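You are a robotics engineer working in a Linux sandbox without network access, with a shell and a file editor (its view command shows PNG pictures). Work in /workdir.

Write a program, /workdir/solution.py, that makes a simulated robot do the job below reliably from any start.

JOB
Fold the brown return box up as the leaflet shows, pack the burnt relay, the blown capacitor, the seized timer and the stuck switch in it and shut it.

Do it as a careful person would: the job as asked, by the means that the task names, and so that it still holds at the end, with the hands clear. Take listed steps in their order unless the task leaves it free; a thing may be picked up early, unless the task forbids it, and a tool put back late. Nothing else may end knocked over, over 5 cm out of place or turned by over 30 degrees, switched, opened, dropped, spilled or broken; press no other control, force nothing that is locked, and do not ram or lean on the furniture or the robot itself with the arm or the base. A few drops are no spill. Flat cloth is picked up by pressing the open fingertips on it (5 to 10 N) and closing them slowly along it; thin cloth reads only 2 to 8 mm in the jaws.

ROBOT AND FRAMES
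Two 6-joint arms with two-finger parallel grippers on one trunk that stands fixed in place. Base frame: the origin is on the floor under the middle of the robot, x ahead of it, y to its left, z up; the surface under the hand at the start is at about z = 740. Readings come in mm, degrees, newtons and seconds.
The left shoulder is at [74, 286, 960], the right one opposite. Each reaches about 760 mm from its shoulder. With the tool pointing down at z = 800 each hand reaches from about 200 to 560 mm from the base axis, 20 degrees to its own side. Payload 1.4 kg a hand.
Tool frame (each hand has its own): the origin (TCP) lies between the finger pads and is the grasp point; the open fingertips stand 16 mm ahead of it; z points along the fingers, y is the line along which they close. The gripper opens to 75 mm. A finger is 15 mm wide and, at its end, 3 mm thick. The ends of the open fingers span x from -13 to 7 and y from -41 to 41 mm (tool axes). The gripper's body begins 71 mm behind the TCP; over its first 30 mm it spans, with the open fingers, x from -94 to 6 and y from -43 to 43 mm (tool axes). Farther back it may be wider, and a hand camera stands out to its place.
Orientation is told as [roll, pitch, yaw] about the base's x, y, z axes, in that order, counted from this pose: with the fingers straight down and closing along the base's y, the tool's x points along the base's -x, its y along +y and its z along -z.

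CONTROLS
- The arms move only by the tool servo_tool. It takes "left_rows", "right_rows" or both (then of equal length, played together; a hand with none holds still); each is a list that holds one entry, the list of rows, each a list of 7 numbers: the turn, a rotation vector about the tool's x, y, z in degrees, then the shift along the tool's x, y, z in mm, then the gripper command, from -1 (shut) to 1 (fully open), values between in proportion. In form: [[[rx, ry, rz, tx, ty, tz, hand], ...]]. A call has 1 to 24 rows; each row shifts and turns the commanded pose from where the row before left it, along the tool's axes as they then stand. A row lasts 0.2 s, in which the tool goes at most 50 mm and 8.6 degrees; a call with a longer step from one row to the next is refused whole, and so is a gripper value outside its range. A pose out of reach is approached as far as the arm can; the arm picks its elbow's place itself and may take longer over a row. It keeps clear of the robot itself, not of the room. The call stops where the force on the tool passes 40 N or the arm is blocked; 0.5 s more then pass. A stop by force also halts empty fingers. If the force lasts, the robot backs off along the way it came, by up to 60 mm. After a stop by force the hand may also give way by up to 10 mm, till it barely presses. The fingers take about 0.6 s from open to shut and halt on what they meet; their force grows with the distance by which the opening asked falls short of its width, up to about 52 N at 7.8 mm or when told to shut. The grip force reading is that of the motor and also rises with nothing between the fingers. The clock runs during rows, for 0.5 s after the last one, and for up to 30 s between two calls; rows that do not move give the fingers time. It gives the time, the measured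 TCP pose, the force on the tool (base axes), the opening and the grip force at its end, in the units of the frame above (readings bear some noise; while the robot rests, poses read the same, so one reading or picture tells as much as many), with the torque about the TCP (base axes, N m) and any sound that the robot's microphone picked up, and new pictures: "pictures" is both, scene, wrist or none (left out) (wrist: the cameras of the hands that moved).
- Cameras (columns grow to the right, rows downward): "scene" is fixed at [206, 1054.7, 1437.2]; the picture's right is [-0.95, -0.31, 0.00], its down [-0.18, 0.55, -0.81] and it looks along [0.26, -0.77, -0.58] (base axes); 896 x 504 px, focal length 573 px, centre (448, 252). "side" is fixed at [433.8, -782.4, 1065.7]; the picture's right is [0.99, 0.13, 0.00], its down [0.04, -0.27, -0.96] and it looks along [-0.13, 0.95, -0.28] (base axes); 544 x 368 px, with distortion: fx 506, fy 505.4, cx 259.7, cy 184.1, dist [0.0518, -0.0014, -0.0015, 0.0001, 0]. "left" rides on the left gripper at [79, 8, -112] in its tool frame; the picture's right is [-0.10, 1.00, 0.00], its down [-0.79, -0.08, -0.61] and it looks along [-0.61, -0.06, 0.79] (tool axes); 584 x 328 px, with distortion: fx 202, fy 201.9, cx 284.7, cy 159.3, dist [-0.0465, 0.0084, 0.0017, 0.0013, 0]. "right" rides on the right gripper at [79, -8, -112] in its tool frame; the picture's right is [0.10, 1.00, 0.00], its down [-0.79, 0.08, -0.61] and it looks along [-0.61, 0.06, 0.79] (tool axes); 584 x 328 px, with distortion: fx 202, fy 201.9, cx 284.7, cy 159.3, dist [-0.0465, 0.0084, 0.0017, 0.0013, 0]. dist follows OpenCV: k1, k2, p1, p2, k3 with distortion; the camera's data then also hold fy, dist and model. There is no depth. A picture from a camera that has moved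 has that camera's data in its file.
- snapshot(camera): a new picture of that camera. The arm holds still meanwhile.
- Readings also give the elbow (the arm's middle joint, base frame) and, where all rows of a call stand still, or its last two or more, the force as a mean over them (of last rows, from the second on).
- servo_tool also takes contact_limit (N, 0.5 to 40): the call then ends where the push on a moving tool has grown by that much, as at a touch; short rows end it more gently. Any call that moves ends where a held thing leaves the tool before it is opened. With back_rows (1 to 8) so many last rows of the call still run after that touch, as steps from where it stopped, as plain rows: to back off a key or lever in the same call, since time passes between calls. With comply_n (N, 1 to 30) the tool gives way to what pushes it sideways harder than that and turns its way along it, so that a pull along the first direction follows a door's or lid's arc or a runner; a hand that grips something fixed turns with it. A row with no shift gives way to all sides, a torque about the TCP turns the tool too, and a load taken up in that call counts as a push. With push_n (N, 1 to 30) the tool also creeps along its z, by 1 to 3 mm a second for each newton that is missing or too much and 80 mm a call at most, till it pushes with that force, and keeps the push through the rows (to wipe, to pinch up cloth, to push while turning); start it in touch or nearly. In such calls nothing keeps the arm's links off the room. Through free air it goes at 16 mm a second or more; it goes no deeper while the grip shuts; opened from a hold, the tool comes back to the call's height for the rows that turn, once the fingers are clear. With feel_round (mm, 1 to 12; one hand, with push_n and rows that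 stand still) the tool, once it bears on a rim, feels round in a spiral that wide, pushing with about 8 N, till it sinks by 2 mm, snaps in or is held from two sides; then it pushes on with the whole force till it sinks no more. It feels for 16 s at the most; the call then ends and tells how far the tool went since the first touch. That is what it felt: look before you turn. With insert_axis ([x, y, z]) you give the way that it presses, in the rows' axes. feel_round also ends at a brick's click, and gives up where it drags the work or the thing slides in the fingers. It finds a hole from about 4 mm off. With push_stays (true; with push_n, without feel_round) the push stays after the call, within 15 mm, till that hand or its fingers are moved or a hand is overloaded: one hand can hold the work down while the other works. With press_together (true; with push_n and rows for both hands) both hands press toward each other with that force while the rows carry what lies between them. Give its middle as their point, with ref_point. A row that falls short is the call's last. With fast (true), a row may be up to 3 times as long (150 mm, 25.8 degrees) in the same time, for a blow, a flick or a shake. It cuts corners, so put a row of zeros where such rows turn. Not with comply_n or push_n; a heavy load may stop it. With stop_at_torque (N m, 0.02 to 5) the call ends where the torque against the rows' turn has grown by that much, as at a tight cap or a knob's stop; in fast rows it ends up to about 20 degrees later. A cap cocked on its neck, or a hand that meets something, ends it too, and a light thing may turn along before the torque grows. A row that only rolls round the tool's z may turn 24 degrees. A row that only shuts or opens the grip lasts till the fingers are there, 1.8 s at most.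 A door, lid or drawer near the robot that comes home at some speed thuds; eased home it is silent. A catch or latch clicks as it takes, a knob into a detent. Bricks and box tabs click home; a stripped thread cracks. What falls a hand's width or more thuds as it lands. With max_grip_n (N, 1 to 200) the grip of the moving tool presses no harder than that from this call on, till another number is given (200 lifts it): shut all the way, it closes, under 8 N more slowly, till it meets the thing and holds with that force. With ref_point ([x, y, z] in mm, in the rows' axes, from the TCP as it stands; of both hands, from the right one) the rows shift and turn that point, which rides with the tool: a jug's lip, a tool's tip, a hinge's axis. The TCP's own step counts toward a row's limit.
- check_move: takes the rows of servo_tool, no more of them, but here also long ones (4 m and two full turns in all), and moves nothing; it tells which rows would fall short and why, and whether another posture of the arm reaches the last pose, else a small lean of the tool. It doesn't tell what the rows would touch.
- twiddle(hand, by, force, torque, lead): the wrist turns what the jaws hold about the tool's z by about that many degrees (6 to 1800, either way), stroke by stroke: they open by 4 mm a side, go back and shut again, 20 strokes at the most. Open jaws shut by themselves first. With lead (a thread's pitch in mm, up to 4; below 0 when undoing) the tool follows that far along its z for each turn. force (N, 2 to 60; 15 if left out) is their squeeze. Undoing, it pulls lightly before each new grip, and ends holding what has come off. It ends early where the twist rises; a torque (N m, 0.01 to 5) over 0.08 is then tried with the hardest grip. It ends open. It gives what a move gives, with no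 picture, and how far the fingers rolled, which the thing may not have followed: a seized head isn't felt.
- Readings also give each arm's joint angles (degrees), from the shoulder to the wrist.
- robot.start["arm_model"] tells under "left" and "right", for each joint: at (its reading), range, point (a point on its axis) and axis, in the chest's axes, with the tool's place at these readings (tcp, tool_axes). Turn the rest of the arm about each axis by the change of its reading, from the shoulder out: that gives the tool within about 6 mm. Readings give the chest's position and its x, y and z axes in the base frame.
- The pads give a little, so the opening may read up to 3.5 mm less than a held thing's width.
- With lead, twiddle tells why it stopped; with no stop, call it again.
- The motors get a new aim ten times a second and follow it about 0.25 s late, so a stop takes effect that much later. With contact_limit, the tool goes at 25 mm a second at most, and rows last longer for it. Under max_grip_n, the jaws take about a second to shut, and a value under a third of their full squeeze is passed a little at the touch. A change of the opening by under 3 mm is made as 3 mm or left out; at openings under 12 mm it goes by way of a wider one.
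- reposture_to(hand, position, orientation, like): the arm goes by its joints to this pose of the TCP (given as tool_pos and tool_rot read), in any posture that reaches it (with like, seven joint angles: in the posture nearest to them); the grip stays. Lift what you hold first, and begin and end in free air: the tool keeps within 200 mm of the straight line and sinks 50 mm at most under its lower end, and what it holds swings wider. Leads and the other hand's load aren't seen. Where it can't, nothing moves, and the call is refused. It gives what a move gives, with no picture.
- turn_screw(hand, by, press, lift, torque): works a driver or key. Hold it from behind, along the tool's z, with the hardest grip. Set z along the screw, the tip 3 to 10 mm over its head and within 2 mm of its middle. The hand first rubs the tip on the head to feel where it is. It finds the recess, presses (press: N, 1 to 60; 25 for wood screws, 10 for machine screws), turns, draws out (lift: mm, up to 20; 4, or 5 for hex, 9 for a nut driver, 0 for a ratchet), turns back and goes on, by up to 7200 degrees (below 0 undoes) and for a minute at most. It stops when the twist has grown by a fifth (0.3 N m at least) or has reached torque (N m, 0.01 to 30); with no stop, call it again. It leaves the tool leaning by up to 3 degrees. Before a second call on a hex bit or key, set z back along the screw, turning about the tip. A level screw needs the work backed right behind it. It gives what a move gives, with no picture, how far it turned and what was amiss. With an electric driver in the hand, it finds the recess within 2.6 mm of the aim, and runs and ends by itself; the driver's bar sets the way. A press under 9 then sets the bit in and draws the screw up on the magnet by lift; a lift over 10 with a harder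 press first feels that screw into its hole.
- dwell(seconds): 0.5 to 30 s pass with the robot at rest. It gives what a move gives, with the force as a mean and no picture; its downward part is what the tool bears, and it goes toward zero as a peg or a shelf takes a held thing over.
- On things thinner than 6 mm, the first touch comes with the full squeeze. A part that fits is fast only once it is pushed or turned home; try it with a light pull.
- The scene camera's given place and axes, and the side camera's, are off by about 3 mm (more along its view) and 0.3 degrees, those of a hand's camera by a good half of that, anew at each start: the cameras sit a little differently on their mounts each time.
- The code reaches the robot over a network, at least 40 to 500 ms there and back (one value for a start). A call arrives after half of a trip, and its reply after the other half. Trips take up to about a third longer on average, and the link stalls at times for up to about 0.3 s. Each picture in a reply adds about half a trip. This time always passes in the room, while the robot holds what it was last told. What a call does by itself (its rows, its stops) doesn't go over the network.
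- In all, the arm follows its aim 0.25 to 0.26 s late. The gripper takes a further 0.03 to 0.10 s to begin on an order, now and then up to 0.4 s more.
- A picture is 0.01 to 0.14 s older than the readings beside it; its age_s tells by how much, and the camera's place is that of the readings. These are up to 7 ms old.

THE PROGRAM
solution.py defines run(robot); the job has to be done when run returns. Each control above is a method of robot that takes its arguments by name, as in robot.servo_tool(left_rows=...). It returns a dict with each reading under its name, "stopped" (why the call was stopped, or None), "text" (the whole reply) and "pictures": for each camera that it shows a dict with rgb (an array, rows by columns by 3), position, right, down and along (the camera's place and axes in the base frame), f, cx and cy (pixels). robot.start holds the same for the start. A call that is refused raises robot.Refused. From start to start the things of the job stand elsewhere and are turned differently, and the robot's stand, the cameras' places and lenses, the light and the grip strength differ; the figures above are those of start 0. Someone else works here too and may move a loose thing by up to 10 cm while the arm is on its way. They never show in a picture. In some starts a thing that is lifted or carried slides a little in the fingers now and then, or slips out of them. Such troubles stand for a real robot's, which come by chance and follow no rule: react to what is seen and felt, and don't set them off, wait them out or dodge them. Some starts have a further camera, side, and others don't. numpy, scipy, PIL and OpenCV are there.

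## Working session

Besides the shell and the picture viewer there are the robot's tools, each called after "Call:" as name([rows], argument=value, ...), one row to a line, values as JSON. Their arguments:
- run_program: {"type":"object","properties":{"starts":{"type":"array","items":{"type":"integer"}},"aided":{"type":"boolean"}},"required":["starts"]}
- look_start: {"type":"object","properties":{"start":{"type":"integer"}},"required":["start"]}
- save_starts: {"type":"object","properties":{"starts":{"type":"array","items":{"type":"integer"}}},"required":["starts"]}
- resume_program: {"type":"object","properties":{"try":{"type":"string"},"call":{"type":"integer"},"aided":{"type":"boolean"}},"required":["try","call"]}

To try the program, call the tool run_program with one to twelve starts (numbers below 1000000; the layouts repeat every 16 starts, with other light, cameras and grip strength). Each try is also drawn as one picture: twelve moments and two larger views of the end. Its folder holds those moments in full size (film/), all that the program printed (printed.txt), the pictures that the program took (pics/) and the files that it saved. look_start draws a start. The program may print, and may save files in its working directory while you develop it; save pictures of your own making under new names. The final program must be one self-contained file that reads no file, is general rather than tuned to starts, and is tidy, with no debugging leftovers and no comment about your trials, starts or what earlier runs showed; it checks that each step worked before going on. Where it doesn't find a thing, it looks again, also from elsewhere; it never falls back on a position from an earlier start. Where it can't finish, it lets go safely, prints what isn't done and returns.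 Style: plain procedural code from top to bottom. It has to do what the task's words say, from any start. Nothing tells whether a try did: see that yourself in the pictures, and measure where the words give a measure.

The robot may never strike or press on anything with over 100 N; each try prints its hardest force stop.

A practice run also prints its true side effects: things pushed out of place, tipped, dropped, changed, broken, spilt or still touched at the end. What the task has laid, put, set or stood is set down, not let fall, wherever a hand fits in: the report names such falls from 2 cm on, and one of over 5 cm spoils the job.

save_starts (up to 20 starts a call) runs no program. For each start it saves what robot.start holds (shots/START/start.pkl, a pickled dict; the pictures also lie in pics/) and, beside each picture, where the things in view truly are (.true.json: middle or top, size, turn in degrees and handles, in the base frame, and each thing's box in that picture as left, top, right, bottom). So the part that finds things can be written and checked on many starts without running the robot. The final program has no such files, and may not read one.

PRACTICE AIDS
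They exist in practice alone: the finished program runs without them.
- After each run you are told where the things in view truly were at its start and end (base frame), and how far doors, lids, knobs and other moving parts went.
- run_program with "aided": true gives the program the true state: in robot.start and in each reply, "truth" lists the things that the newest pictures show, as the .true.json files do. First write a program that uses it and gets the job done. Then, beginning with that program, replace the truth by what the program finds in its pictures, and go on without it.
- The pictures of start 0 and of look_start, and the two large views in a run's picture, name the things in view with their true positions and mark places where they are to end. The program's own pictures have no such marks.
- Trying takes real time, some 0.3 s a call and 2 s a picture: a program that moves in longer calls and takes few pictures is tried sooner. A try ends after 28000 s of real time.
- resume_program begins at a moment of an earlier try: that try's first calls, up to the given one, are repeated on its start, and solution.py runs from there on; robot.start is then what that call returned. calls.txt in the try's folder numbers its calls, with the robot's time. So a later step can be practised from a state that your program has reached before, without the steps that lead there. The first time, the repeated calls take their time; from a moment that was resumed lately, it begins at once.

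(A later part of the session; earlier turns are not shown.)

```bash
cd /workdir; ./lg 054 brief
```

```text
===== 1 bend the left side after call 75
97 l: LS=17 BW=3 box(385,-10,741,3) |  LS=17 box(391,-9,742,4) 0.93
===== 2 bend the right side after call 97
134 r: LS=27 RS=12 box(387,-5,741,2) |  LS=15 RS=17 box(389,-9,738,2) 0.89
===== 3 raise the left side after call 134
150 r: LS=58 box(387,-5,741,2) |  LS=54 box(384,1,743,3) 0.92
166 r: LS=82 LFe=-36 LBe=-36 box(387,-5,741,2) |  LS=81 LFe=-36 LBe=-30 box(385,2,743,3) 0.93
181 r: LS=90 LFe=-40 LBe=-40 box(387,-4,741,2) |  LS=88 LFe=-40 LBe=-41 box(385,2,743,3) 0.91
===== 4 raise the right side after call 181
196 l: RS=77 RFe=-12 RBe=-12 box(387,-5,741,2) |  RS=76 RFe=-12 RBe=-25 box(388,-5,742,2) 0.90
211 l: RS=86 RBe=-35 RFe=-35 box(387,-6,741,2) |  RS=85 RFe=-36 RBe=-25 box(388,-6,742,2) 0.93
===== 5 fold in the right front ear after call 211
215 r:  box(387,-6,741,2) |   box(384,1,740,2) 0.91
220 r: RFe=31 box(388,-6,741,2) |  RFe=33 box(381,3,742,2) 0.89
225 r: RFe=53 box(397,-5,741,6) |  RFe=56 box(395,-2,741,4) 0.92
##### Trouble when trying to fold in the right front ear: the right front ear does not stay in.
229 s:  box(397,-5,741,6) | LOCATE scene True  box(391,-25,740,4) 
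233 r:  box(397,-5,741,6) |   box(395,-1,741,5) 0.91
238 r: RFe=88 box(394,-5,741,4) |  RFe=90 box(393,-0,740,4) 0.91
===== 6 fold in the right back ear after call 239
243 r: LS=87 box(394,-6,741,4) |  LS=84 box(398,-2,740,4) 0.84
248 r: RBe=24 box(395,-6,741,4) |  RBe=23 box(397,1,742,4) 0.95
253 r: RBe=88 RS=82 box(395,-6,741,4) |  RS=82 RBe=89 box(395,-1,743,4) 0.96
===== 7 fold in the left front ear after call 254
258 l: RS=90 RBe=58 box(395,-6,746,5 t3) |  RS=82 RBe=89 box(394,-3,741,4) 0.94
263 l: LFe=21 box(395,-8,745,5 t3) |  LFe=22 RS=84 RBe=89 box(396,-5,744,4) 0.84
268 l: RBe=54 LS=90 box(409,-21,741,4) |  LS=87 LFe=26 RBe=89 box(409,-17,740,4) 0.92
##### Trouble when trying to fold in the left front ear: the left front ear does not stay in.
272 s: RS=87 box(409,-21,742,4) | LOCATE scene True LFe=26 box(407,-42,740,3) 
284 l: RBe=64 box(399,-17,746,-4 t3) |  LS=95 RBe=88 box(402,-9,744,-3) 0.92
289 l:  box(411,-33,741,-5) |  RBe=88 box(413,-27,740,-3) 0.91
##### Trouble when trying to fold in the left front ear: the left front ear does not stay in.
##### Not done: fold in the left front ear, fold in the left back ear, fold the front wall, bend the back wall, fold the right wing, fold the left wing, fold the flap, raise the back wall, pack the pa
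##### 1:75/39s 2:97/59s 3:134/68s 4:181/44s 5:211/60s 6:239/31s 7:254/71s FAILED  real 1632
```

```bash
cd /workdir; wc -l p/*.py; cat p/a_arm.py
```

```text
  326 p/a_arm.py
  240 p/b_see.py
  261 p/c_look.py
  313 p/d_parts.py
  587 p/e_fold.py
  112 p/z_debug.py
 1839 total
"""Folds the return box as its leaflet shows, packs the four failed parts and shuts it.

Lengths are in mm, angles in degrees, forces in N. Points of the box are told as (u, v, z):
u across it to the right, v from the middle of its floor toward the lid, z up from the table.
"""
from itertools import product
from types import SimpleNamespace

import cv2
import numpy as np
from scipy.spatial.transform import Rotation

TABLE = 740.0
UP = np.array([0.0, 0.0, 1.0])
HANDS = ('left', 'right')
SIGN = {'left': -1, 'right': 1}
OTHER = {'left': 'right', 'right': 'left'}
DOWN = np.diag([-1.0, 1.0, -1.0])       # tool axes with the fingers straight down
TIP = np.array([0.0, 0.0, 16.0])        # the shut fingertips, in tool axes
STIFFNESS = np.array([80, 80, 80, 10, 10, 10.0])        # of the joints, N m per radian
LIMITS = np.array([[-148, 173], [-88, 118], [2, 175], [-88, 88], [2, 178], [-118, 118.0]])
EASY = LIMITS + np.array([[6, -6], [6, -6], [40, -8], [4, -4], [6, -6], [5, -5]])

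BULK = np.array([(x, y * side, z) for side in (-1, 1) for x, y, z in (      # corners of a hand and its camera
    (96, 29, -99), (110, 29, -117), (76, 29, -143), (-96, 45, -71), (6, 45, -71), (6, 45, -130), (-80, 45, -130))])

S = SimpleNamespace()       # all that the program knows at the moment


class Trouble(Exception):
    """A step that could not be done."""


# ---------------------------------------------------------------- geometry

def unit(v):
    v = np.asarray(v, float)
    return v / np.linalg.norm(v, axis=-1, keepdims=True)


def cos(a):
    return np.cos(np.radians(a))


def sin(a):
    return np.sin(np.radians(a))


def heading(v):
    return np.degrees(np.arctan2(v[1], v[0]))


def way(a):
    return np.array([cos(a), sin(a), 0.0])


def wrap(a, period=360):
    return (a + period / 2) % period - period / 2


def apart(place, others):
    """How far a place is from the nearest of some others, as seen from above."""
    return min([np.linalg.norm((place - other)[:2]) for other in others] + [999])


def turn(axis, a):
    return Rotation.from_rotvec(unit(axis) * np.radians(a)).as_matrix()


def upright(yaw=0, lean=0, toward=(1, 0, 0)):
    """Tool axes with the fingers down and turned by yaw, their tips then swung toward a side."""
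    return turn(np.cross(toward, UP), lean) @ turn(UP, yaw) @ DOWN


def shoulder(hand):
    return np.array([60.0, -300.0 * SIGN[hand], TABLE])


def across(hand, place, line, lean=0, toward=None):
    """Tool axes with the jaws closing along a line, the tips swung against it by lean."""
    facing = heading(place - shoulder(hand))
    yaw = facing + wrap(heading(line) - 90 - facing, 180)
    return upright(yaw, lean, -line if toward is None else toward)


# ---------------------------------------------------------------- the arms

def arm_pose(hand, q):
    """TCP, tool axes, and a point and the axis of each joint, at the joint angles q."""
    s = SIGN[hand]
    points = np.array([[60, 0, 919], [80, 0, 960], [80, 0, 1224], [325, 0, 1284], [365, 0, 1210],
                       [325, 0, 1174.7], [280.8, 0, 1043.7]]) - [0, 300 * s, 0]
    axes = np.array([[0, 0, s], [0, 1, 0], [0, 1, 0], [0, 1, 0], [-s, 0, 0], [0, 0, -s]], float)
    turns = Rotation.from_rotvec(axes * np.radians(q - [0, 0, 90, 90, 90, 0])[:, None]).as_matrix()
    R, t, at, along = np.eye(3), np.zeros(3), [], []
    for point, axis, T in zip(points, axes, turns):
        at.append(R @ point + t)
        along.append(R @ axis)
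        R, t = R @ T, t + R @ (point - T @ point)
    return R @ points[6] + t, R @ DOWN, np.array(at), np.array(along)


def joints(hand):
    return np.array(S.reply[hand + '_joint angles'], float)[[0, 1, 3, 4, 5, 6]]


def converge(hand, tcp, R, q):
    """Joint angles near q for a pose, and by how much they miss it."""
    q = np.array(q, float)
    for _ in range(40):
        p, Q, at, along = arm_pose(hand, q)
        miss = np.r_[tcp - p, 200 * Rotation.from_matrix(R @ Q.T).as_rotvec()]
        if np.linalg.norm(miss) < 0.05:
            break
        J = np.vstack([np.cross(along, p - at).T, 200 * along.T])
        step = np.degrees(np.linalg.solve(J.T @ J + 50 * np.eye(6), J.T @ miss))
        q = np.clip(q + step * min(1, 20 / np.abs(step).max()), *LIMITS.T)
    return q, np.linalg.norm(miss)


def posture(hand, place, R, ref=TIP):
    """Joint angles that put the tool's point ref at a place, and by how much they miss it."""
    facing = heading(place - shoulder(hand))
    roll = np.clip(wrap(facing - heading(R[:, 1]) + 90) * SIGN[hand], -110, 110)
    return converge(hand, place - R @ ref, R, [facing * SIGN[hand], 20, 90, 70, 90, roll])


def reaches(hand, place, R, ref=TIP):
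    """Whether the arm takes a pose with ease, its hand clear of the table and of the robot's cross beam."""
    x, _, z = (place + (BULK - ref) @ R.T).T
    if z.min() < TABLE + 8 or np.any((x < 143) & (z < TABLE + 180)):
        return False
    q, miss = posture(hand, np.asarray(place, float), R, ref)
    return miss < 0.5 and np.all(q > EASY[:, 0]) and np.all(q < EASY[:, 1])


def swing_to_reach(hand, axis, poses, ref=TIP, most=40):
    """The least turn about an axis that lets the arm reach all the poses."""
    for a in sorted(range(-most, most + 1, 5), key=abs):
        T = turn(axis, a)
        if all(reaches(hand, place, T @ R, ref) for place, R in poses):
            return T
    raise Trouble('the %s hand cannot reach its work' % hand)


def read_pose(hand):
    R = Rotation.from_euler('xyz', S.reply[hand + '_tool_rot'], degrees=True).as_matrix() @ DOWN
    return np.array(S.reply[hand + '_tool_pos'], float), R


def tip(hand, ref=TIP):
    p, R = read_pose(hand)
    return p + R @ ref


def aim(hand, ref=TIP):
    p, R = S.command[hand]
    return p + R @ ref


def force(hand):
    return np.array(S.reply[hand + '_force'], float)


def opening(hand):
    return S.reply[hand + '_opening']


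def pad(R, side, gap):
    """The end of the finger that lies toward a side, in tool axes, with the jaws open by gap."""
    return TIP + [0, np.sign(R[:, 1] @ side) * gap / 2, 0]


def to(place, R=None, gap=None, rows=0):
    """A waypoint; what is None stays as it is."""
    return place, R, gap, rows


def pressing(hand, place, R, F, ref=TIP, gap=None, rows=0):
    """The waypoint that makes the soft arm press with the force F while it rests at a place."""
    q, _ = posture(hand, place, R, ref)
    p0, Q0, at, along = arm_pose(hand, q)
    p, Q, _, _ = arm_pose(hand, q + np.degrees(np.cross(along, place - at) @ F / 1000 / STIFFNESS))
    return to(place + p + Q @ ref - p0 - Q0 @ ref, Q @ Q0.T @ R, gap, rows)


def spread(hand, path, ref, step, swing):
    """Poses of the TCP and openings, one for each row, along the waypoints of the point ref."""
    (p, R), gap = S.command[hand], S.gap[hand]
    poses = []
    for place, Q, new_gap, rows in path:
        start = p + R @ ref
        place = start if place is None else np.asarray(place, float)
        new_gap = gap if new_gap is None else new_gap
        twist = Rotation.from_matrix(R.T @ (R if Q is None else Q)).as_rotvec()
        far, angle = np.linalg.norm(place - start), np.degrees(np.linalg.norm(twist))
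        n = int(max(rows - 1, far / step - 0.01, angle / swing, (far + angle) / 48, 0)) + 1
        for k in np.arange(1, n + 1) / n:
            Rk = R @ Rotation.from_rotvec(twist * k).as_matrix()
            poses.append((start + (place - start) * k - Rk @ ref, Rk, gap + (new_gap - gap) * k))
        p, R, gap = poses[-1]
    return poses


def play(plans, **options):
    """Sends the poses of one hand or both as rows. Tells whether they all ran."""
    total = max(map(len, plans.values()))
    for first in range(0, total, 24):
        rows = {}
        for hand, poses in plans.items():
            rows[hand + '_rows'] = [[]]
            for k in range(first, min(first + 24, total)):
                (p, R), (q, Q, gap) = S.command[hand], poses[min(k, len(poses) - 1)]
                twist = np.degrees(Rotation.from_matrix(R.T @ Q).as_rotvec())
                row = [*twist, *(R.T @ (q - p)), np.clip(gap / 37.5 - 1, -1, 1)]
                rows[hand + '_rows'][0].append([float(x) for x in row])
                S.command[hand], S.gap[hand] = (q, Q), gap
        S.reply = S.robot.servo_tool(**rows, **options)
        S.clicks += S.reply['text'].count('click')
        if S.reply['stopped'] or 'out of reach' in S.reply['text']:
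            S.command.update({hand: read_pose(hand) for hand in (HANDS if S.reply['stopped'] else plans)})
            for hand in S.pinned.keys() - plans.keys() if S.reply['stopped'] else ():
                move(hand, [pressing(hand, tip(hand), *S.pinned[hand][1:])], step=12)
            return False
    return True


def move(hand, path, ref=TIP, step=25, swing=8, **options):
    return play({hand: spread(hand, path, ref, step, swing)}, **options)


def lifted(hand, place, R, ref, clear):
    """A place raised to a clear height, and drawn in as far as the arm needs there; and the joint angles."""
    place = place + UP * max(0, TABLE + clear - place[2])
    for _ in range(8):
        q, miss = posture(hand, place, R, ref)
        if miss < 1 and q[2] > 30:
            break
        place = place + 15 * unit((shoulder(hand) - place) * [1, 1, 0])
    return place, q, miss


def route(hand, place, R, gap=None, ref=TIP, clear=100):
    """Waypoints up to a clear height, over by the joints, and down to a place."""
    start, Q = aim(hand, ref), S.command[hand][1]
    if np.linalg.norm((start - place)[:2]) < 30 and np.trace(Q.T @ R) > 2.8:
        return [to(place, R, gap)]
    a, qa, miss = lifted(hand, start, Q, ref, clear)
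    if miss > 2:
        a, qa = start, joints(hand)
    b, qb, miss = lifted(hand, place, R, ref, clear)
    if miss > 2:
        raise Trouble('the %s hand cannot reach its work' % hand)
    path = [to(a)] if a[2] > start[2] + 1 else []
    n = int(np.abs(qb - qa).max() / 7) + 1
    for k in range(1, n):
        p, Q, _, _ = arm_pose(hand, qa + (qb - qa) * k / n)
        p = p + Q @ ref
        path.append(to([p[0], p[1], np.clip(p[2], min(a[2], b[2]), max(a[2], b[2]) + 30)], Q))
    return path + [to(b, R, gap)] + ([to(place)] if np.linalg.norm(b - place) > 1 else [])


def go(hand, place, R, gap=None, ref=TIP, clear=100):
    """Takes a hand through free air to a place."""
    for _ in range(2):
        move(hand, route(hand, place, R, gap, ref, clear), ref, step=40, swing=8.4)
        if np.linalg.norm(tip(hand, ref) - place) < 25:
            return
        S.command[hand] = read_pose(hand)
    raise Trouble('the %s hand was stopped on its way' % hand)


def go_both(left, right, clear=100):
    """Takes both hands through free air, each to its (place, axes, opening)."""
    goals = dict(zip(HANDS, (left, right)))
    play({hand: spread(hand, route(hand, *goal, clear=clear), TIP, 40, 8.4) for hand, goal in goals.items()})
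    for hand, goal in goals.items():
        if np.linalg.norm(tip(hand) - goal[0]) > 25:
            go(hand, *goal, clear=clear)


def lag(hand, ref=TIP):
    """How far the command is ahead of where the hand has got to."""
    return aim(hand, ref) - tip(hand, ref)


def settle(hand, place, ref=TIP):
    """Makes up for what a hand in free air falls short of a place."""
    if np.linalg.norm(place - tip(hand, ref)) > 2.5:
        move(hand, [to(place + lag(hand, ref))], ref, step=15)


def grip(hand, newtons):
    move(hand, [to(None, gap=0)], max_grip_n=newtons)
    return opening(hand)


def release(hand, gap, away):
    """Opens the jaws where the hand is and draws it away."""
    move(hand, [to(None, gap=gap), to(tip(hand) + away)], step=20)


def resting(hand):
    """A place, axes and opening that keep a hand out of the way and out of the pictures."""
    return np.array([215.0, -420.0 * SIGN[hand], TABLE + 190]), upright(-35 * SIGN[hand]), 0


def rest(hand):
    if np.linalg.norm(tip(hand) - resting(hand)[0]) > 40:
        go(hand, *resting(hand), clear=150)


def pin(hand, place, R, push=14, shove=0):
    """Holds the card down with the shut fingers, which stand over the place. That also tells the table's height."""
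    ahead, F = lag(hand) * [1, 1, 0], shove - push * UP
    S.pinned[hand] = place, R, F
    if not move(hand, [to(place + ahead + 15 * UP), to(place + ahead - 3 * UP), pressing(hand, place + ahead, R, F)], step=12):
        raise Trouble('the %s hand could not hold the card down' % hand)
    if tip(hand)[2] < TABLE + 16:
        S.offset[hand][2] = tip(hand)[2] - TABLE - 2.5


def unpin(hand):
    if hand in S.pinned:
        place, R, _ = S.pinned.pop(hand)
        move(hand, [to(tip(hand) - 5 * UP, R), to(place + 100 * UP)])
```

```bash
cd /workdir; cat p/e_fold.py
```

```text
# ---------------------------------------------------------------- ways of handling the card

def crease(middle, out, up=UP):
    """A crease by a point of it, the way out along its flat panel, and the way in which that folds."""
    return SimpleNamespace(middle=middle, out=out, up=up, axis=np.cross(out, up), swing=np.eye(3))


def ray(K, a):
    return K.out * cos(a) + K.up * sin(a)


def arc(K, a, r):
    return K.middle + r * ray(K, a)


def polar(K, point):
    x, y = np.array([K.out, K.up]) @ (point - K.middle)
    return wrap(heading((x, y)) - 90) + 90, np.hypot(x, y)


def poise(hand, u, v, toward, work, lean=26, above=60):
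    """Brings a hand over a point that it is to hold down, and the other to its place, axes and opening for work."""
    place = at(u, v, 3)
    R = across(hand, place, toward, lean, toward)
    R = swing_to_reach(hand, toward, [(place + 90 * UP, R), (place + 30 * toward, R)]) @ R
    go_both(**{hand: (place + above * UP, R, 0), OTHER[hand]: work})
    look(hand)
    return at(u, v, 3), R


def take_wall(hand, u, v, R, newtons):
    """Grips a side wall. Gives the tool axes that it is held with."""
    before = S.heading
    go(hand, at(u, v, 28) - 50 * R[:, 2], R, 40)
    look(hand)
    place, R = at(u, v, 28), turn(UP, S.heading - before) @ R
    ahead = lag(hand)
    move(hand, [to(place + ahead - 35 * R[:, 2], R), to(place + ahead)], step=15)
    settle(hand, place)
    if not 0.8 < grip(hand, newtons) < 5 or tip(hand)[2] > place[2] + 10:
        raise Trouble('the %s hand missed the side wall' % hand)
    return R


def walls_up():
    return [side for side in HANDS[::-1] if fold(side + ' side') > 70]


def slide(station):
    """Draws the box over the table by a side wall."""
    for hand, side, v in product(HANDS[::-1], walls_up(), (0, -35, 35)):
        point, R = np.array([91.5 * SIGN[side], v]), across(hand, at(91.5 * SIGN[side], v), S.U)
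        path = sliding_path(point, R, station)
        if all(reaches(hand, place + z * UP, Q) for place, Q in path for z in (0, 60)):
            break
    else:
        raise Trouble('the box is out of reach')
    rest(OTHER[hand])
    path = sliding_path(point, take_wall(hand, *point, R, 30), station)
    ahead = lag(hand) * UP
    move(hand, [to(place + ahead, Q) for place, Q in path[1:]], step=16, swing=5)
    settle(hand, path[-1][0])
    held = opening(hand) > 0.8
    release(hand, 30, 55 * UP)
    believe(np.r_[station[:2], S.fit[2:FOLDS], station[2], S.fit[FOLDS + 1:]])
    if not held:
        raise Trouble('the box slipped from the %s hand' % hand)
    look(hand, 14, 5)


def sliding_path(point, R, station):
    """Places and axes for a hand that holds a point (u, v) of the box while that goes to a station."""
    change = station - box_pose()
    change[2] = wrap(change[2])
    return [(np.array([*placed(box_pose() + k * change, point), S.origin[2] + 28]), turn(UP, k * change[2]) @ R)
            for k in np.linspace(0, 1, 7)]


def bring(station):
    """Gets the box to a station unless it is there."""
    for _ in range(3):
        if misplaced(box_pose(), station) < 1.5:
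            return
        slide(station) if walls_up() else push_blank()
    raise Trouble('the box would not go into place')


def finger(hand, K, a):
    """Tool axes for pushing a panel over with the shut fingers when it stands at an angle."""
    return K.swing @ across(hand, K.middle, K.out, np.interp(a, [25, 70], [48, 30]))


def sweeping_start(hand, K, length, pitch=0):
    """Sets the swing that a hand needs all through folding a panel. Gives the place, axes and opening to start at."""
    K.swing = turn((0, -1, 0), pitch)
    poses = [(arc(K, a, length + r), finger(hand, K, a)) for a, r in ((8, 25), (45, 70), (100, 0), (160, 25))]
    K.swing = swing_to_reach(hand, K.out, poses) @ K.swing
    return arc(K, 0, length + 28) + 65 * UP, finger(hand, K, 0), 0


def get_under(hand, K, length):
    """Feels for the table beside a panel, then slips the shut fingertips under its edge."""
    R, ahead = finger(hand, K, 0), lag(hand) * [1, 1, 0]
    spot = arc(K, 0, length + 22) + ahead
    move(hand, [to(spot + 15 * UP), pressing(hand, spot, R, -3 * UP)], step=14)
    K.middle[2] = tip(hand)[2]
    move(hand, [to(arc(K, 0, length + 22) + ahead + 2 * UP, R), to(arc(K, 0, length + 4) + 2 * UP),
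                pressing(hand, arc(K, 3, length - 10), R, -1.5 * K.out)], step=12)


def sweep(hand, K, length, peak, press=0):
    """Pushes a panel round its crease to an angle, presses it flat if told to, and lets it come back."""
    push, lever = 4, length - 12
    for _ in range(14):
        a, r = polar(K, tip(hand))
        if a > peak - 8 or r > length + 8:
            break
        b = min(a + 26, peak)
        inward = np.interp(a, [30, 50, 80], [1.5, 3, 0]) * (r > lever)
        move(hand, [pressing(hand, arc(K, b, r + np.clip(lever - r, -3, 8)), finger(hand, K, b),
                             push * ray(K, (a + b) / 2 + 90) - inward * ray(K, b))], step=20)
        push = np.clip(-force(hand) @ ray(K, polar(K, tip(hand))[0] + 90), 3, 11)
    a, r = polar(K, tip(hand))
    R = finger(hand, K, a)
    if press and a > peak - 15:
        a = 165
        move(hand, [pressing(hand, arc(K, b, lever), R, share * press * ray(K, b + 85))
                    for b, share in ((135, 0.4), (152, 0.65), (a, 1))], step=14)
    back = 0.42 * a
    move(hand, [to(arc(K, b, length - 10), R) for b in np.linspace(a, back, 5)]
         + [to(arc(K, back, length + 25)), to(arc(K, back, length + 25) + 40 * UP)], step=20)


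def rock(end):
    """Gives the front wall (end -1) or the back wall (1) its first bend by rocking the tray over that crease."""
    for hand, s in product(HANDS[::-1], (-1, 1)):
        R = turn(S.U, 24 * end) @ across(hand, at(91.5 * s, 35 * end), S.U)
        if all(reaches(hand, *rocked(91.5 * s, end, R, a)) for a in (-8, 0, 58)):
            break
    else:
        raise Trouble('the box is out of reach')
    rest(OTHER[hand])
    R = take_wall(hand, 91.5 * s, 35 * end, R, 50)
    move(hand, [pressing(hand, *rocked(91.5 * s, end, R, a), -9 * min(1, a / 14) * UP) for a in (14, 28, 42, 55)], step=20)
    move(hand, [to(*rocked(91.5 * s, end, R, a)) for a in (36, 18, 0)], step=20)
    release(hand, 30, -55 * R[:, 2])


def rocked(u, end, R, a):
    T, pivot = turn(S.U, -a * end), at(0, 81.6 * end)
    return pivot + T @ (at(u, 35 * end, 28) - pivot), T @ R


# ---------------------------------------------------------------- the sides and their ears

def lift_edge(hand, K, R):
    """Lifts the flat blank by its edge, which clings to a finger's pad. Tells whether that held."""
    ref = pad(R, K.out, 70)
    spot = arc(K, 0, 247) + lag(hand) * [1, 1, 0]
    move(hand, [to(spot + 18 * UP), pressing(hand, spot, R, -4 * UP, ref)], ref, step=14)
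    K.middle[2] = tip(hand, ref)[2]
    move(hand, [pressing(hand, arc(K, 0, 232), R, -n * K.out - 5 * UP, ref) for n in (3, 6)], ref, step=10)
    r, path = polar(K, tip(hand, ref))[1], []
    for a in (0, 3, 6, 10, 16, 25, 35, 45, 56, 42, 28):
        Q = turn(K.axis, 0.7 * a) @ R
        Q = swing_to_reach(hand, Q[:, 1], [(arc(K, a, r - 40), Q)], ref) @ Q
        path.append(pressing(hand, arc(K, a, r), Q, ray(K, a + 90) - 6 * ray(K, a), ref))
    for part in (path[:6], path[6:9]):
        move(hand, part, ref, step=20)
        if polar(K, tip(hand, ref))[1] < r - 15:
            move(hand, [to(arc(K, 25, r + 30), R)], ref)
            return False
    move(hand, path[9:] + [to(arc(K, 27, r + 22), R), to(arc(K, 22, r + 50))], ref)
    return True


def bend_side(side):
    """Gives a side wall its first bend: one hand holds it down, the other tilts the rest of the blank up."""
    s, hand, name = SIGN[side], OTHER[side], side + ' side'
    bring(FLAT_STATION)
    inward = -s * S.U
    R = across(hand, at(-120 * s, 0), inward, 16)
    pin(side, *poise(side, 116 * s, 20, inward, (at(-120 * s, 0, 60), R, 70), 35, 45), 20, 3 * inward)
    look(hand)
    K = crease(at(91.5 * s, 0), -s * S.U)
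    for _ in range(6):
        if lift_edge(hand, K, R):
            break
        move(hand, [to(arc(K, 0, 250) + 50 * UP, R)], pad(R, K.out, 70))
    unpin(side)
    expect(name, 16)
    look(side, 14, 4, [(name, 0, 36)])
    if fold(name) < 9:
        raise Trouble('the %s did not bend' % name)


def raise_side(side):
    """Folds a side wall far over, so that it springs back to upright."""
    s, holder, name = SIGN[side], OTHER[side], side + ' side'
    bring(FLAT_STATION)
    for press in (18, 23, 27):
        K = crease(at(91.5 * s, 0, 1.5), s * S.U)
        pin(holder, *poise(holder, -40 * s, 0, K.out, sweeping_start(side, K, 49)), 22, 4 * K.out)
        look(side)
        K.middle = at(91.5 * s, 0, 1.5)
        get_under(side, K, 49)
        sweep(side, K, 49, 130, press)
        unpin(holder)
        expect(name, 86)
        for end in ('front', 'back'):
            expect('%s %s ear' % (side, end), -25)
        go(holder, at(25 * s, -20, 105), upright(S.heading))
        look(holder, unsure=[(name, 0, 112), (side + ' front ear', -60, 10), (side + ' back ear', -60, 10)])
        if fold(name) > 83:
            return
    if fold(name) < 78:
        raise Trouble('the %s does not stand' % name)


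def ear_crease(side, end):
    s = SIGN[side]
    K = crease(at(91.5 * s, 78.3 * end, 28), end * S.V, -s * S.U)
    K.swing = swing_to_reach(side, S.U, [(arc(K, a, 42) + 52 * UP, ear_axes(K, a)) for a in (-30, 0, 50)])
    return K


def ear_axes(K, a):
    return turn(K.axis, a) @ K.swing @ upright(S.heading)


def swing_ear(hand, K, start):
    """Grips an ear and turns it inward."""
    R, ahead = ear_axes(K, max(start, -30)), lag(hand)
    move(hand, [to(arc(K, start, 38) + ahead + 35 * UP, R, 50), to(arc(K, start, 38) + ahead)], step=15)
    if 0.8 < grip(hand, 25) < 5:
        move(hand, [pressing(hand, arc(K, a, 38), ear_axes(K, a), 1.5 * ray(K, a + 90))
                    for a in np.linspace(max(start, -30), 68, 8)[1:]], step=12)
    release(hand, 30, 45 * UP)


def pinch_ear(hand, K, start, lead):
    """Pushes an ear on round with one finger, and pinches it flat against its side wall."""
    R = ear_axes(K, 0)
    ref = pad(R, K.up, 60)
    path = [pressing(hand, arc(K, a, 38) + lead * max(sin(a), 0) * K.out - 3 * UP, R, (a > start) * 1.2 * ray(K, a + 90), ref)
            for a in np.linspace(start, 130, 7)]
    move(hand, [to(path[0][0] + 45 * UP, R, 60)], ref, step=30)
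    move(hand, path, ref, step=14)
    flat = K.middle - 31 * K.out + 2 * K.up - 3 * UP
    move(hand, [to(flat + lag(hand) * [0.5, 0.5, 0], R, 0, 5), to(None, rows=2)], max_grip_n=30)
    away = flat + 8 * K.up + (42 + lead) * K.out
    move(hand, [to(flat + 8 * K.up + 6 * K.out, R, 50, 3), to(away), to(away + 50 * UP)], step=18)


def fold_ear(side, end):
    s, holder, name = SIGN[side], OTHER[side], side + (' back ear' if end > 0 else ' front ear')
    bring(FLAT_STATION)
    K = ear_crease(side, end)
    work = arc(K, fold(name), 38) + 48 * UP, ear_axes(K, np.clip(fold(name), -30, 0)), 50
    pin(holder, *poise(holder, -42 * s, -25 * end, s * S.U, work))
    look(side, unsure=[(name, -60, 100)])
    if fold(name) < 10:
        swing_ear(side, ear_crease(side, end), fold(name))
        expect(name, 30)
        look(side, unsure=[(name, -60, 100)])
    if fold(name) >= 5:
        pinch_ear(side, ear_crease(side, end), fold(name) - 35, 8 if end > 0 else 22)
        expect(name, 88)
        look(side, unsure=[(name, -60, 100)])
    unpin(holder)
    if fold(name) < 80:
        raise Trouble('the %s does not stay in' % name)


# ---------------------------------------------------------------- the front wall

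def straddling(K, v, z, gap, lean, push, down, rows=0):
    """A waypoint with the right hand's outer fingertip at v and z from the front crease, pushing in and down."""
    place = K.middle - v * K.out + (z - 1.5) * UP + gap / 2 * (UP * sin(lean) - K.out * cos(lean))
    return pressing('right', place, across('right', K.middle, K.out, lean), -push * K.out - down * UP, TIP, gap, rows)


def roll_front():
    """Stands the front wall up and rolls the inner wall down over the ears, between the fingers."""
    K = crease(at(0, -81.7, 1.5), -S.V)
    R = across('right', K.middle, K.out, 50)
    pin('left', *poise('left', 0, 25, K.out, (arc(K, 0, 130) + 70 * UP, R, 0), 30, 70), 20, 3 * K.out)
    look('right', unsure=[('front wall', 0, 60)])
    if fold('front wall') < 6:
        raise Trouble('the front wall did not bend')
    K = crease(at(0, -81.7, 1.5), -S.V)
    get_under('right', K, 102)
    move('right', [pressing('right', arc(K, a, np.interp(a, [45, 70], [93, 86])), R, 1.8 * ray(K, a + 90) - (a < 50) * 1.5 * ray(K, a))
                   for a in range(20, 71, 10)], step=14)
    move('right', [straddling(K, *pose) for pose in (
        (-60, 40, 56, 50, 1.5, 0, 4), (-36, 44, 56, 50, 2, 0), (-18, 42, 56, 50, 3, 1), (-3, 36, 56, 50, 4, 2),
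        (-3, 36, 50, 25, 4, 4), (-3, 35, 44, 0, 3, 5))], step=10)
    for z, down in ((24, 7), (12, 5), (12, 9), (12, 14)):
        if tip('right')[2] > K.middle[2] + 15:
            move('right', [straddling(K, -3, z, 44, 0, 1.5, down)], step=6, max_grip_n=200)
    for gap in (37, 31, 26, 21, 16, 10):
        move('right', [straddling(K, -3, 12, gap, 0, 1, 0, 2)])
    for name, angle in (('front wall', 52), ('wall top', 56), ('inner wall', 32)):
        expect(name, angle)
    if not 6.5 < grip('right', 25) < 12:
        raise Trouble('the inner wall did not roll in')
    for name in ('front wall', 'wall top', 'inner wall', 'left front ear', 'right front ear'):
        expect(name, 90)
    wall = tip('right') * [1, 1, 0] + (K.middle[2] + 22) * UP
    release('right', 22, wall - tip('right'))
    unpin('left')
    return wall


def seat_tabs(wall):
    """Holds the doubled wall lightly and pushes it down till both tabs have clicked, then presses its top square."""
    R = across('right', wall, S.V)
    for u, push in ((0, 30), (0, 35), (40, 33), (-40, 33)):
        if S.clicks < 2:
            move('right', [to(wall + u * S.U + lag('right'), R)], step=15)
            grip('right', 8)
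            ahead = lag('right') * [1, 1, 0]
            move('right', [pressing('right', tip('right') + ahead - 0.25 * push * UP, R, -push * UP)], step=5)
            move('right', [to(tip('right') + ahead, R), to(None, gap=22)], step=15)
    if S.clicks < 2:
        raise Trouble('the tabs did not click into their slots')
    top, R = wall + 2 * S.V + 30 * UP, across('right', wall, S.U)
    move('right', [to(wall + 50 * UP), to(top + 18 * UP, R, 40)])
    settle('right', top + 12 * UP)
    ahead = lag('right') * [1, 1, 0]
    move('right', [to(top + ahead), pressing('right', top + ahead, R, -34 * UP)], step=5)
    move('right', [to(top + ahead, R), to(top + 45 * UP)], step=20)


def fold_front():
    bring(MAIN_STATION)
    if fold('front wall') < 10:
        rock(-1)
        expect('front wall', 22)
    S.clicks = 0
    seat_tabs(roll_front())
    look('right', 14, 4)


# ---------------------------------------------------------------- the lid

def bend_back():
    """Bends the back wall a little, so that the lid floats over the table."""
    bring(MAIN_STATION)
    rock(1)
    expect('back wall', 16)
    expect('lid', 2)
    look('right', 14, 4, [('back wall', 0, 36)])
    if fold('back wall') < 6:
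        raise Trouble('the back wall did not bend')


def fold_on_lid(hand, name, u, v, out, length, peak, press, pitch):
    """Gets under a panel of the floating lid, holds the lid down with the other hand and folds the panel."""
    holder = OTHER[hand]
    K = crease(at(u, v, 1.5), out)
    held = poise(holder, 0, 200, out, sweeping_start(hand, K, length, pitch), above=85)
    look(hand)
    K.middle = at(u, v, 1.5)
    get_under(hand, K, length)
    pin(holder, *held)
    if fold(name) < 15:
        move(hand, [pressing(hand, arc(K, 0, length - 5), finger(hand, K, 0), -3 * out - UP)], step=12)
        K.middle += np.clip(polar(K, tip(hand))[1] - length + 5, -10, 10) * out
    sweep(hand, K, length, peak, press)
    unpin(holder)
    expect(name, 97 if press else 50)
    look(hand, 14, 4, [('back wall', 0, 36), (name, 0, 112)])


def fold_wing(side):
    bring(WING_STATION)
    fold_on_lid(side, side + ' wing', 86.7 * SIGN[side], 220, SIGN[side] * S.U, 42, 135, 11, 18)
    if fold(side + ' wing') < 89:
        raise Trouble('the %s wing does not stand' % side)


def fold_flap():
    """Folds the flap only so far that it stays springy and will hold the lid shut."""
    bring(MAIN_STATION)
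    fold_on_lid('left', 'flap', 0, 283.7, S.V, 40, 96, 0, 0)
    if fold('flap') < 32:
        raise Trouble('the flap did not fold')


def behind_lid(wall, lid, r, off):
    """The point off the lid's outer face, r from its crease, with the back wall and the lid at these angles."""
    return on_panel('lid', 0, 130.4 + r, -off, {'back wall': wall, 'lid': lid})


def raise_back():
    bring(MAIN_STATION)
    R = across('left', at(0, 200), S.V, 50)
    pin('right', *poise('right', 0, -35, S.V, (at(0, 350, 90), R, 0), 30, 75))
    look('left', unsure=[('back wall', 0, 56)])
    wall, lid = fold('back wall'), fold('lid')
    under = behind_lid(wall, lid, 125, 18)
    under[2] = max(under[2], TABLE + 3)
    move('left', [to(under + 70 * S.V), to(under)], step=20)
    move('left', [to(behind_lid(wall + (90 - wall) * k, lid, 120, 12 - 9 * k)) for k in (0.2, 0.4, 0.6, 0.8, 1)]
         + [to(behind_lid(90, *point)) for point in ((lid, 120, 25), (0, 25, 25), (0, 20, 3), (0, 20, -18))], step=20)
    move('left', [to(at(0, 150, 80)), to(at(0, 280, 90))])
    unpin('right')
    expect('back wall', 44)
    expect('lid', 12)
    look('right', 14, 4, [('back wall', 10, 70), ('lid', 0, 36)])
    if fold('back wall') < 28:
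        raise Trouble('the back wall did not come up')


# ---------------------------------------------------------------- packing and shutting

SLOTS = ((38, 32), (-38, 32), (38, -27), (-38, -27))


def in_tray(place):
    return np.all(np.abs(in_box(place)[:2]) < (90, 80))


def parts_in_box():
    """Where in the box the right hand's camera sees parts."""
    go('right', at(-10, -15, 95), upright(0, 5), 75)
    view = look('right')
    return [in_box(part.place) for part in parts_near(righted(view, S.fit[3:6]), S.origin, 100, PART_TOP + 3)
            if in_tray(part.place)]


def pack_part(part):
    slot = max(SLOTS, key=lambda slot: min(apart(np.array([*slot, 0]), S.packed), 50))
    goal = at(*slot, 3)
    taken = take_part(part, [(goal, S.heading - 90, 25)], S.spots)
    if taken and taken[1] is goal:
        hand, _, R = taken
        go(hand, at(*slot, S.level + 65), R, None, GRASP, S.level + 65)
        look(hand)
        if put_down(hand, at(*slot, 3), R, 0):
            S.packed.append(np.array([*slot, 0]))
    elif taken and put_down(*taken, 75):
        S.spots.append(taken[1])
    else:
        S.spots.append(part.place)


def pack():
    bring(MAIN_STATION)
    rest('left')
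    S.room_at = lambda place: off_blank(place, box_pose()) > 40
    S.spots, S.parked, S.surveys = S.spots + S.parked, [], 0
    for _ in range(20):
        if S.spots and len(S.packed) < len(PARTS):
            seen = [part for part in inspect(S.spots.pop()) if not in_tray(part.place)]
            if seen:
                S.spots = [spot for spot in S.spots if apart(spot, [seen[0].place]) > 30]
                pack_part(seen[0])
            continue
        S.packed = parts_in_box()
        if len(S.packed) >= len(PARTS):
            return
        S.spots = [spot for spot in survey() if not in_tray(spot)]
    raise Trouble('only %d of the parts are in the box' % len(S.packed))


def by_hinge(ahead, above):
    return at(0, 81.5 - ahead, 50.4 + above)


def move_both(left, right, left_ref, right_ref, step):
    play({'left': spread('left', left, left_ref, step, 8), 'right': spread('right', right, right_ref, step, 8)})


def shut_lid():
    """The left hand's open jaws bring the back wall up and the lid down; the right hand tucks the flap in."""
    bring(MAIN_STATION)
    L, R = across('left', at(0, 80), S.V, 38), across('right', at(0, -80), -S.V, 60)
    low, high = pad(L, S.V, 75), pad(R, S.V, 34)
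    go_both((at(0, 270, 70), L, 75), (at(0, -140, 75), R, 0))
    look('right', unsure=[('back wall', 20, 90), ('lid', 0, 80)])
    stop = at(0, -87, 28) + lag('right')
    look('left')
    back = at(0, 83, 30)
    move_both([to(back + 125 * S.V)], [to(stop - 25 * S.V), to(stop)], low, TIP, 15)
    move_both([pressing('left', back + v * S.V, L, -2.5 * S.V - down * UP, low, rows=3) for v, down in ((90, 0), (55, 0), (25, 1), (0, 2))],
              [pressing('right', stop, R, 2 * S.V, rows=6)], low, TIP, 14)
    back = tip('left', low)
    move_both([pressing('left', back, L, -S.V - 2.2 * UP, low)], [to(stop, R, rows=2), to(stop - 60 * S.V + 30 * UP),
                                                                  to(stop - 50 * S.V + 95 * UP, R, 34)], low, TIP, 25)
    expect('back wall', 90)
    expect('lid', 66)
    look('right', unsure=[('lid', 46, 82), ('flap', 26, 100)])
    back, ahead = tip('left', low), lag('right', high)
    move('right', [to(on_panel('flap', 0, 283.7 + 25, lift) + ahead) for lift in (-22, -2)], high, step=12)
    tuck = ((160.7, 30.5, 1, 2), (153.7, 22, 4.5, 1), (146, 20, 7, 1), (146, 20, 9, 1))
    move_both([pressing('left', back, L, -(1 + push) * S.V - 2 * UP, low, rows=4) for _, _, push, _ in tuck],
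              [pressing('right', by_hinge(x, z), R, push * S.V - down * UP, high, rows=4) for x, z, push, down in tuck],
              low, high, 12)
    L = across('left', at(0, 80), S.V, 25)
    move_both([pressing('left', back, L, -8 * S.V - 4 * UP, low, rows=5)],
              [pressing('right', by_hinge(146, 5), R, 7 * S.V - 2 * UP, high, rows=5)], low, high, 12)
    move_both([pressing('left', back, L, -2 * S.V - 6 * UP, low, rows=4)],
              [to(by_hinge(160, 10), R, rows=4), to(by_hinge(200, 25)), to(by_hinge(190, 70))], low, high, 15)
    R = across('right', at(0, -55), S.V, 25, S.V)
    go('right', at(0, -55, 95), R, 0, clear=0)
    pin('right', at(0, -55, 53), R, 15)
    move('left', [to(back + 5 * S.V, L), to(back + 40 * S.V + 60 * UP)], low, step=15)
    move('right', [to(tip('right'), R), to(at(0, -55, 70))], step=8)
    unpin('right')
    S.reply = S.robot.dwell(seconds=2)
    expect('lid', 90)
    expect('flap', 88)
    look('right', 14, 4, [('lid', 30, 94), ('back wall', 50, 92)])
    if fold('lid') + fold('back wall') < 174:
        expect('flap', 55)
        raise Trouble('the lid does not stay shut')


# ---------------------------------------------------------------- the job

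STEPS = [('clear the table', clear_table),
         ('bend the left side', bend_side, 'left'), ('bend the right side', bend_side, 'right'),
         ('raise the left side', raise_side, 'left'), ('raise the right side', raise_side, 'right'),
         ('fold in the right front ear', fold_ear, 'right', -1), ('fold in the right back ear', fold_ear, 'right', 1),
         ('fold in the left front ear', fold_ear, 'left', -1), ('fold in the left back ear', fold_ear, 'left', 1),
         ('fold the front wall', fold_front), ('bend the back wall', bend_back),
         ('fold the right wing', fold_wing, 'right'), ('fold the left wing', fold_wing, 'left'),
         ('fold the flap', fold_flap), ('raise the back wall', raise_back),
         ('pack the parts', pack), ('shut the lid', shut_lid)]
ATTEMPTS = 4


def begin(robot):
    S.robot, S.reply = robot, robot.start
    S.command = {hand: read_pose(hand) for hand in HANDS}
    S.gap = {hand: opening(hand) for hand in HANDS}
    S.twist, S.pinned, S.carrying, S.changed = dict.fromkeys(HANDS, 0), {}, None, []
    S.camera, S.compared, S.offset = 'scene', set(), {camera: np.zeros(3) for camera in ('scene', *HANDS)}
    S.creased = np.zeros(len(PANELS), bool)
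    S.spots, S.parked, S.packed, S.surveys, S.clicks = [], [], [], 0, 0
    believe(np.r_[430, 130, TABLE, np.zeros(3 + len(PANELS))])


def let_go():
    """Sets down what is carried, and draws both hands back from the box."""
    if S.carrying:
        S.spots.append(S.carrying[1])
        put_down(*S.carrying, 85)
    for hand in sorted(HANDS, key=lambda hand: hand in S.pinned):
        if hand in S.pinned:
            unpin(hand)
        elif tip(hand)[2] < TABLE + 70:
            S.command[hand] = read_pose(hand)
            release(hand, np.clip(opening(hand) + 12, 25, 75), -70 * read_pose(hand)[1][:, 2])


def carry_out(what, step, *arguments):
    """Does a step, and starts it anew after trouble. Tells whether it got done."""
    S.changed = []
    for attempt in range(ATTEMPTS):
        try:
            if attempt:
                let_go()
                find_again()
            step(*arguments)
            return True
        except (Trouble, S.robot.Refused) as trouble:
            print('Trouble when trying to %s: %s.' % (what, trouble))
    return False


def run(robot):
    begin(robot)
    todo = list(STEPS)
    while todo and carry_out(*todo[0]):
        todo.pop(0)
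    try:
        let_go()
        for hand in HANDS:
            rest(hand)
    except (Trouble, robot.Refused) as trouble:
        print('The hands could not be drawn back: %s.' % trouble)
    print('Not done: %s.' % ', '.join(step[0] for step in todo) if todo else 'The box is folded, packed and shut.')
```

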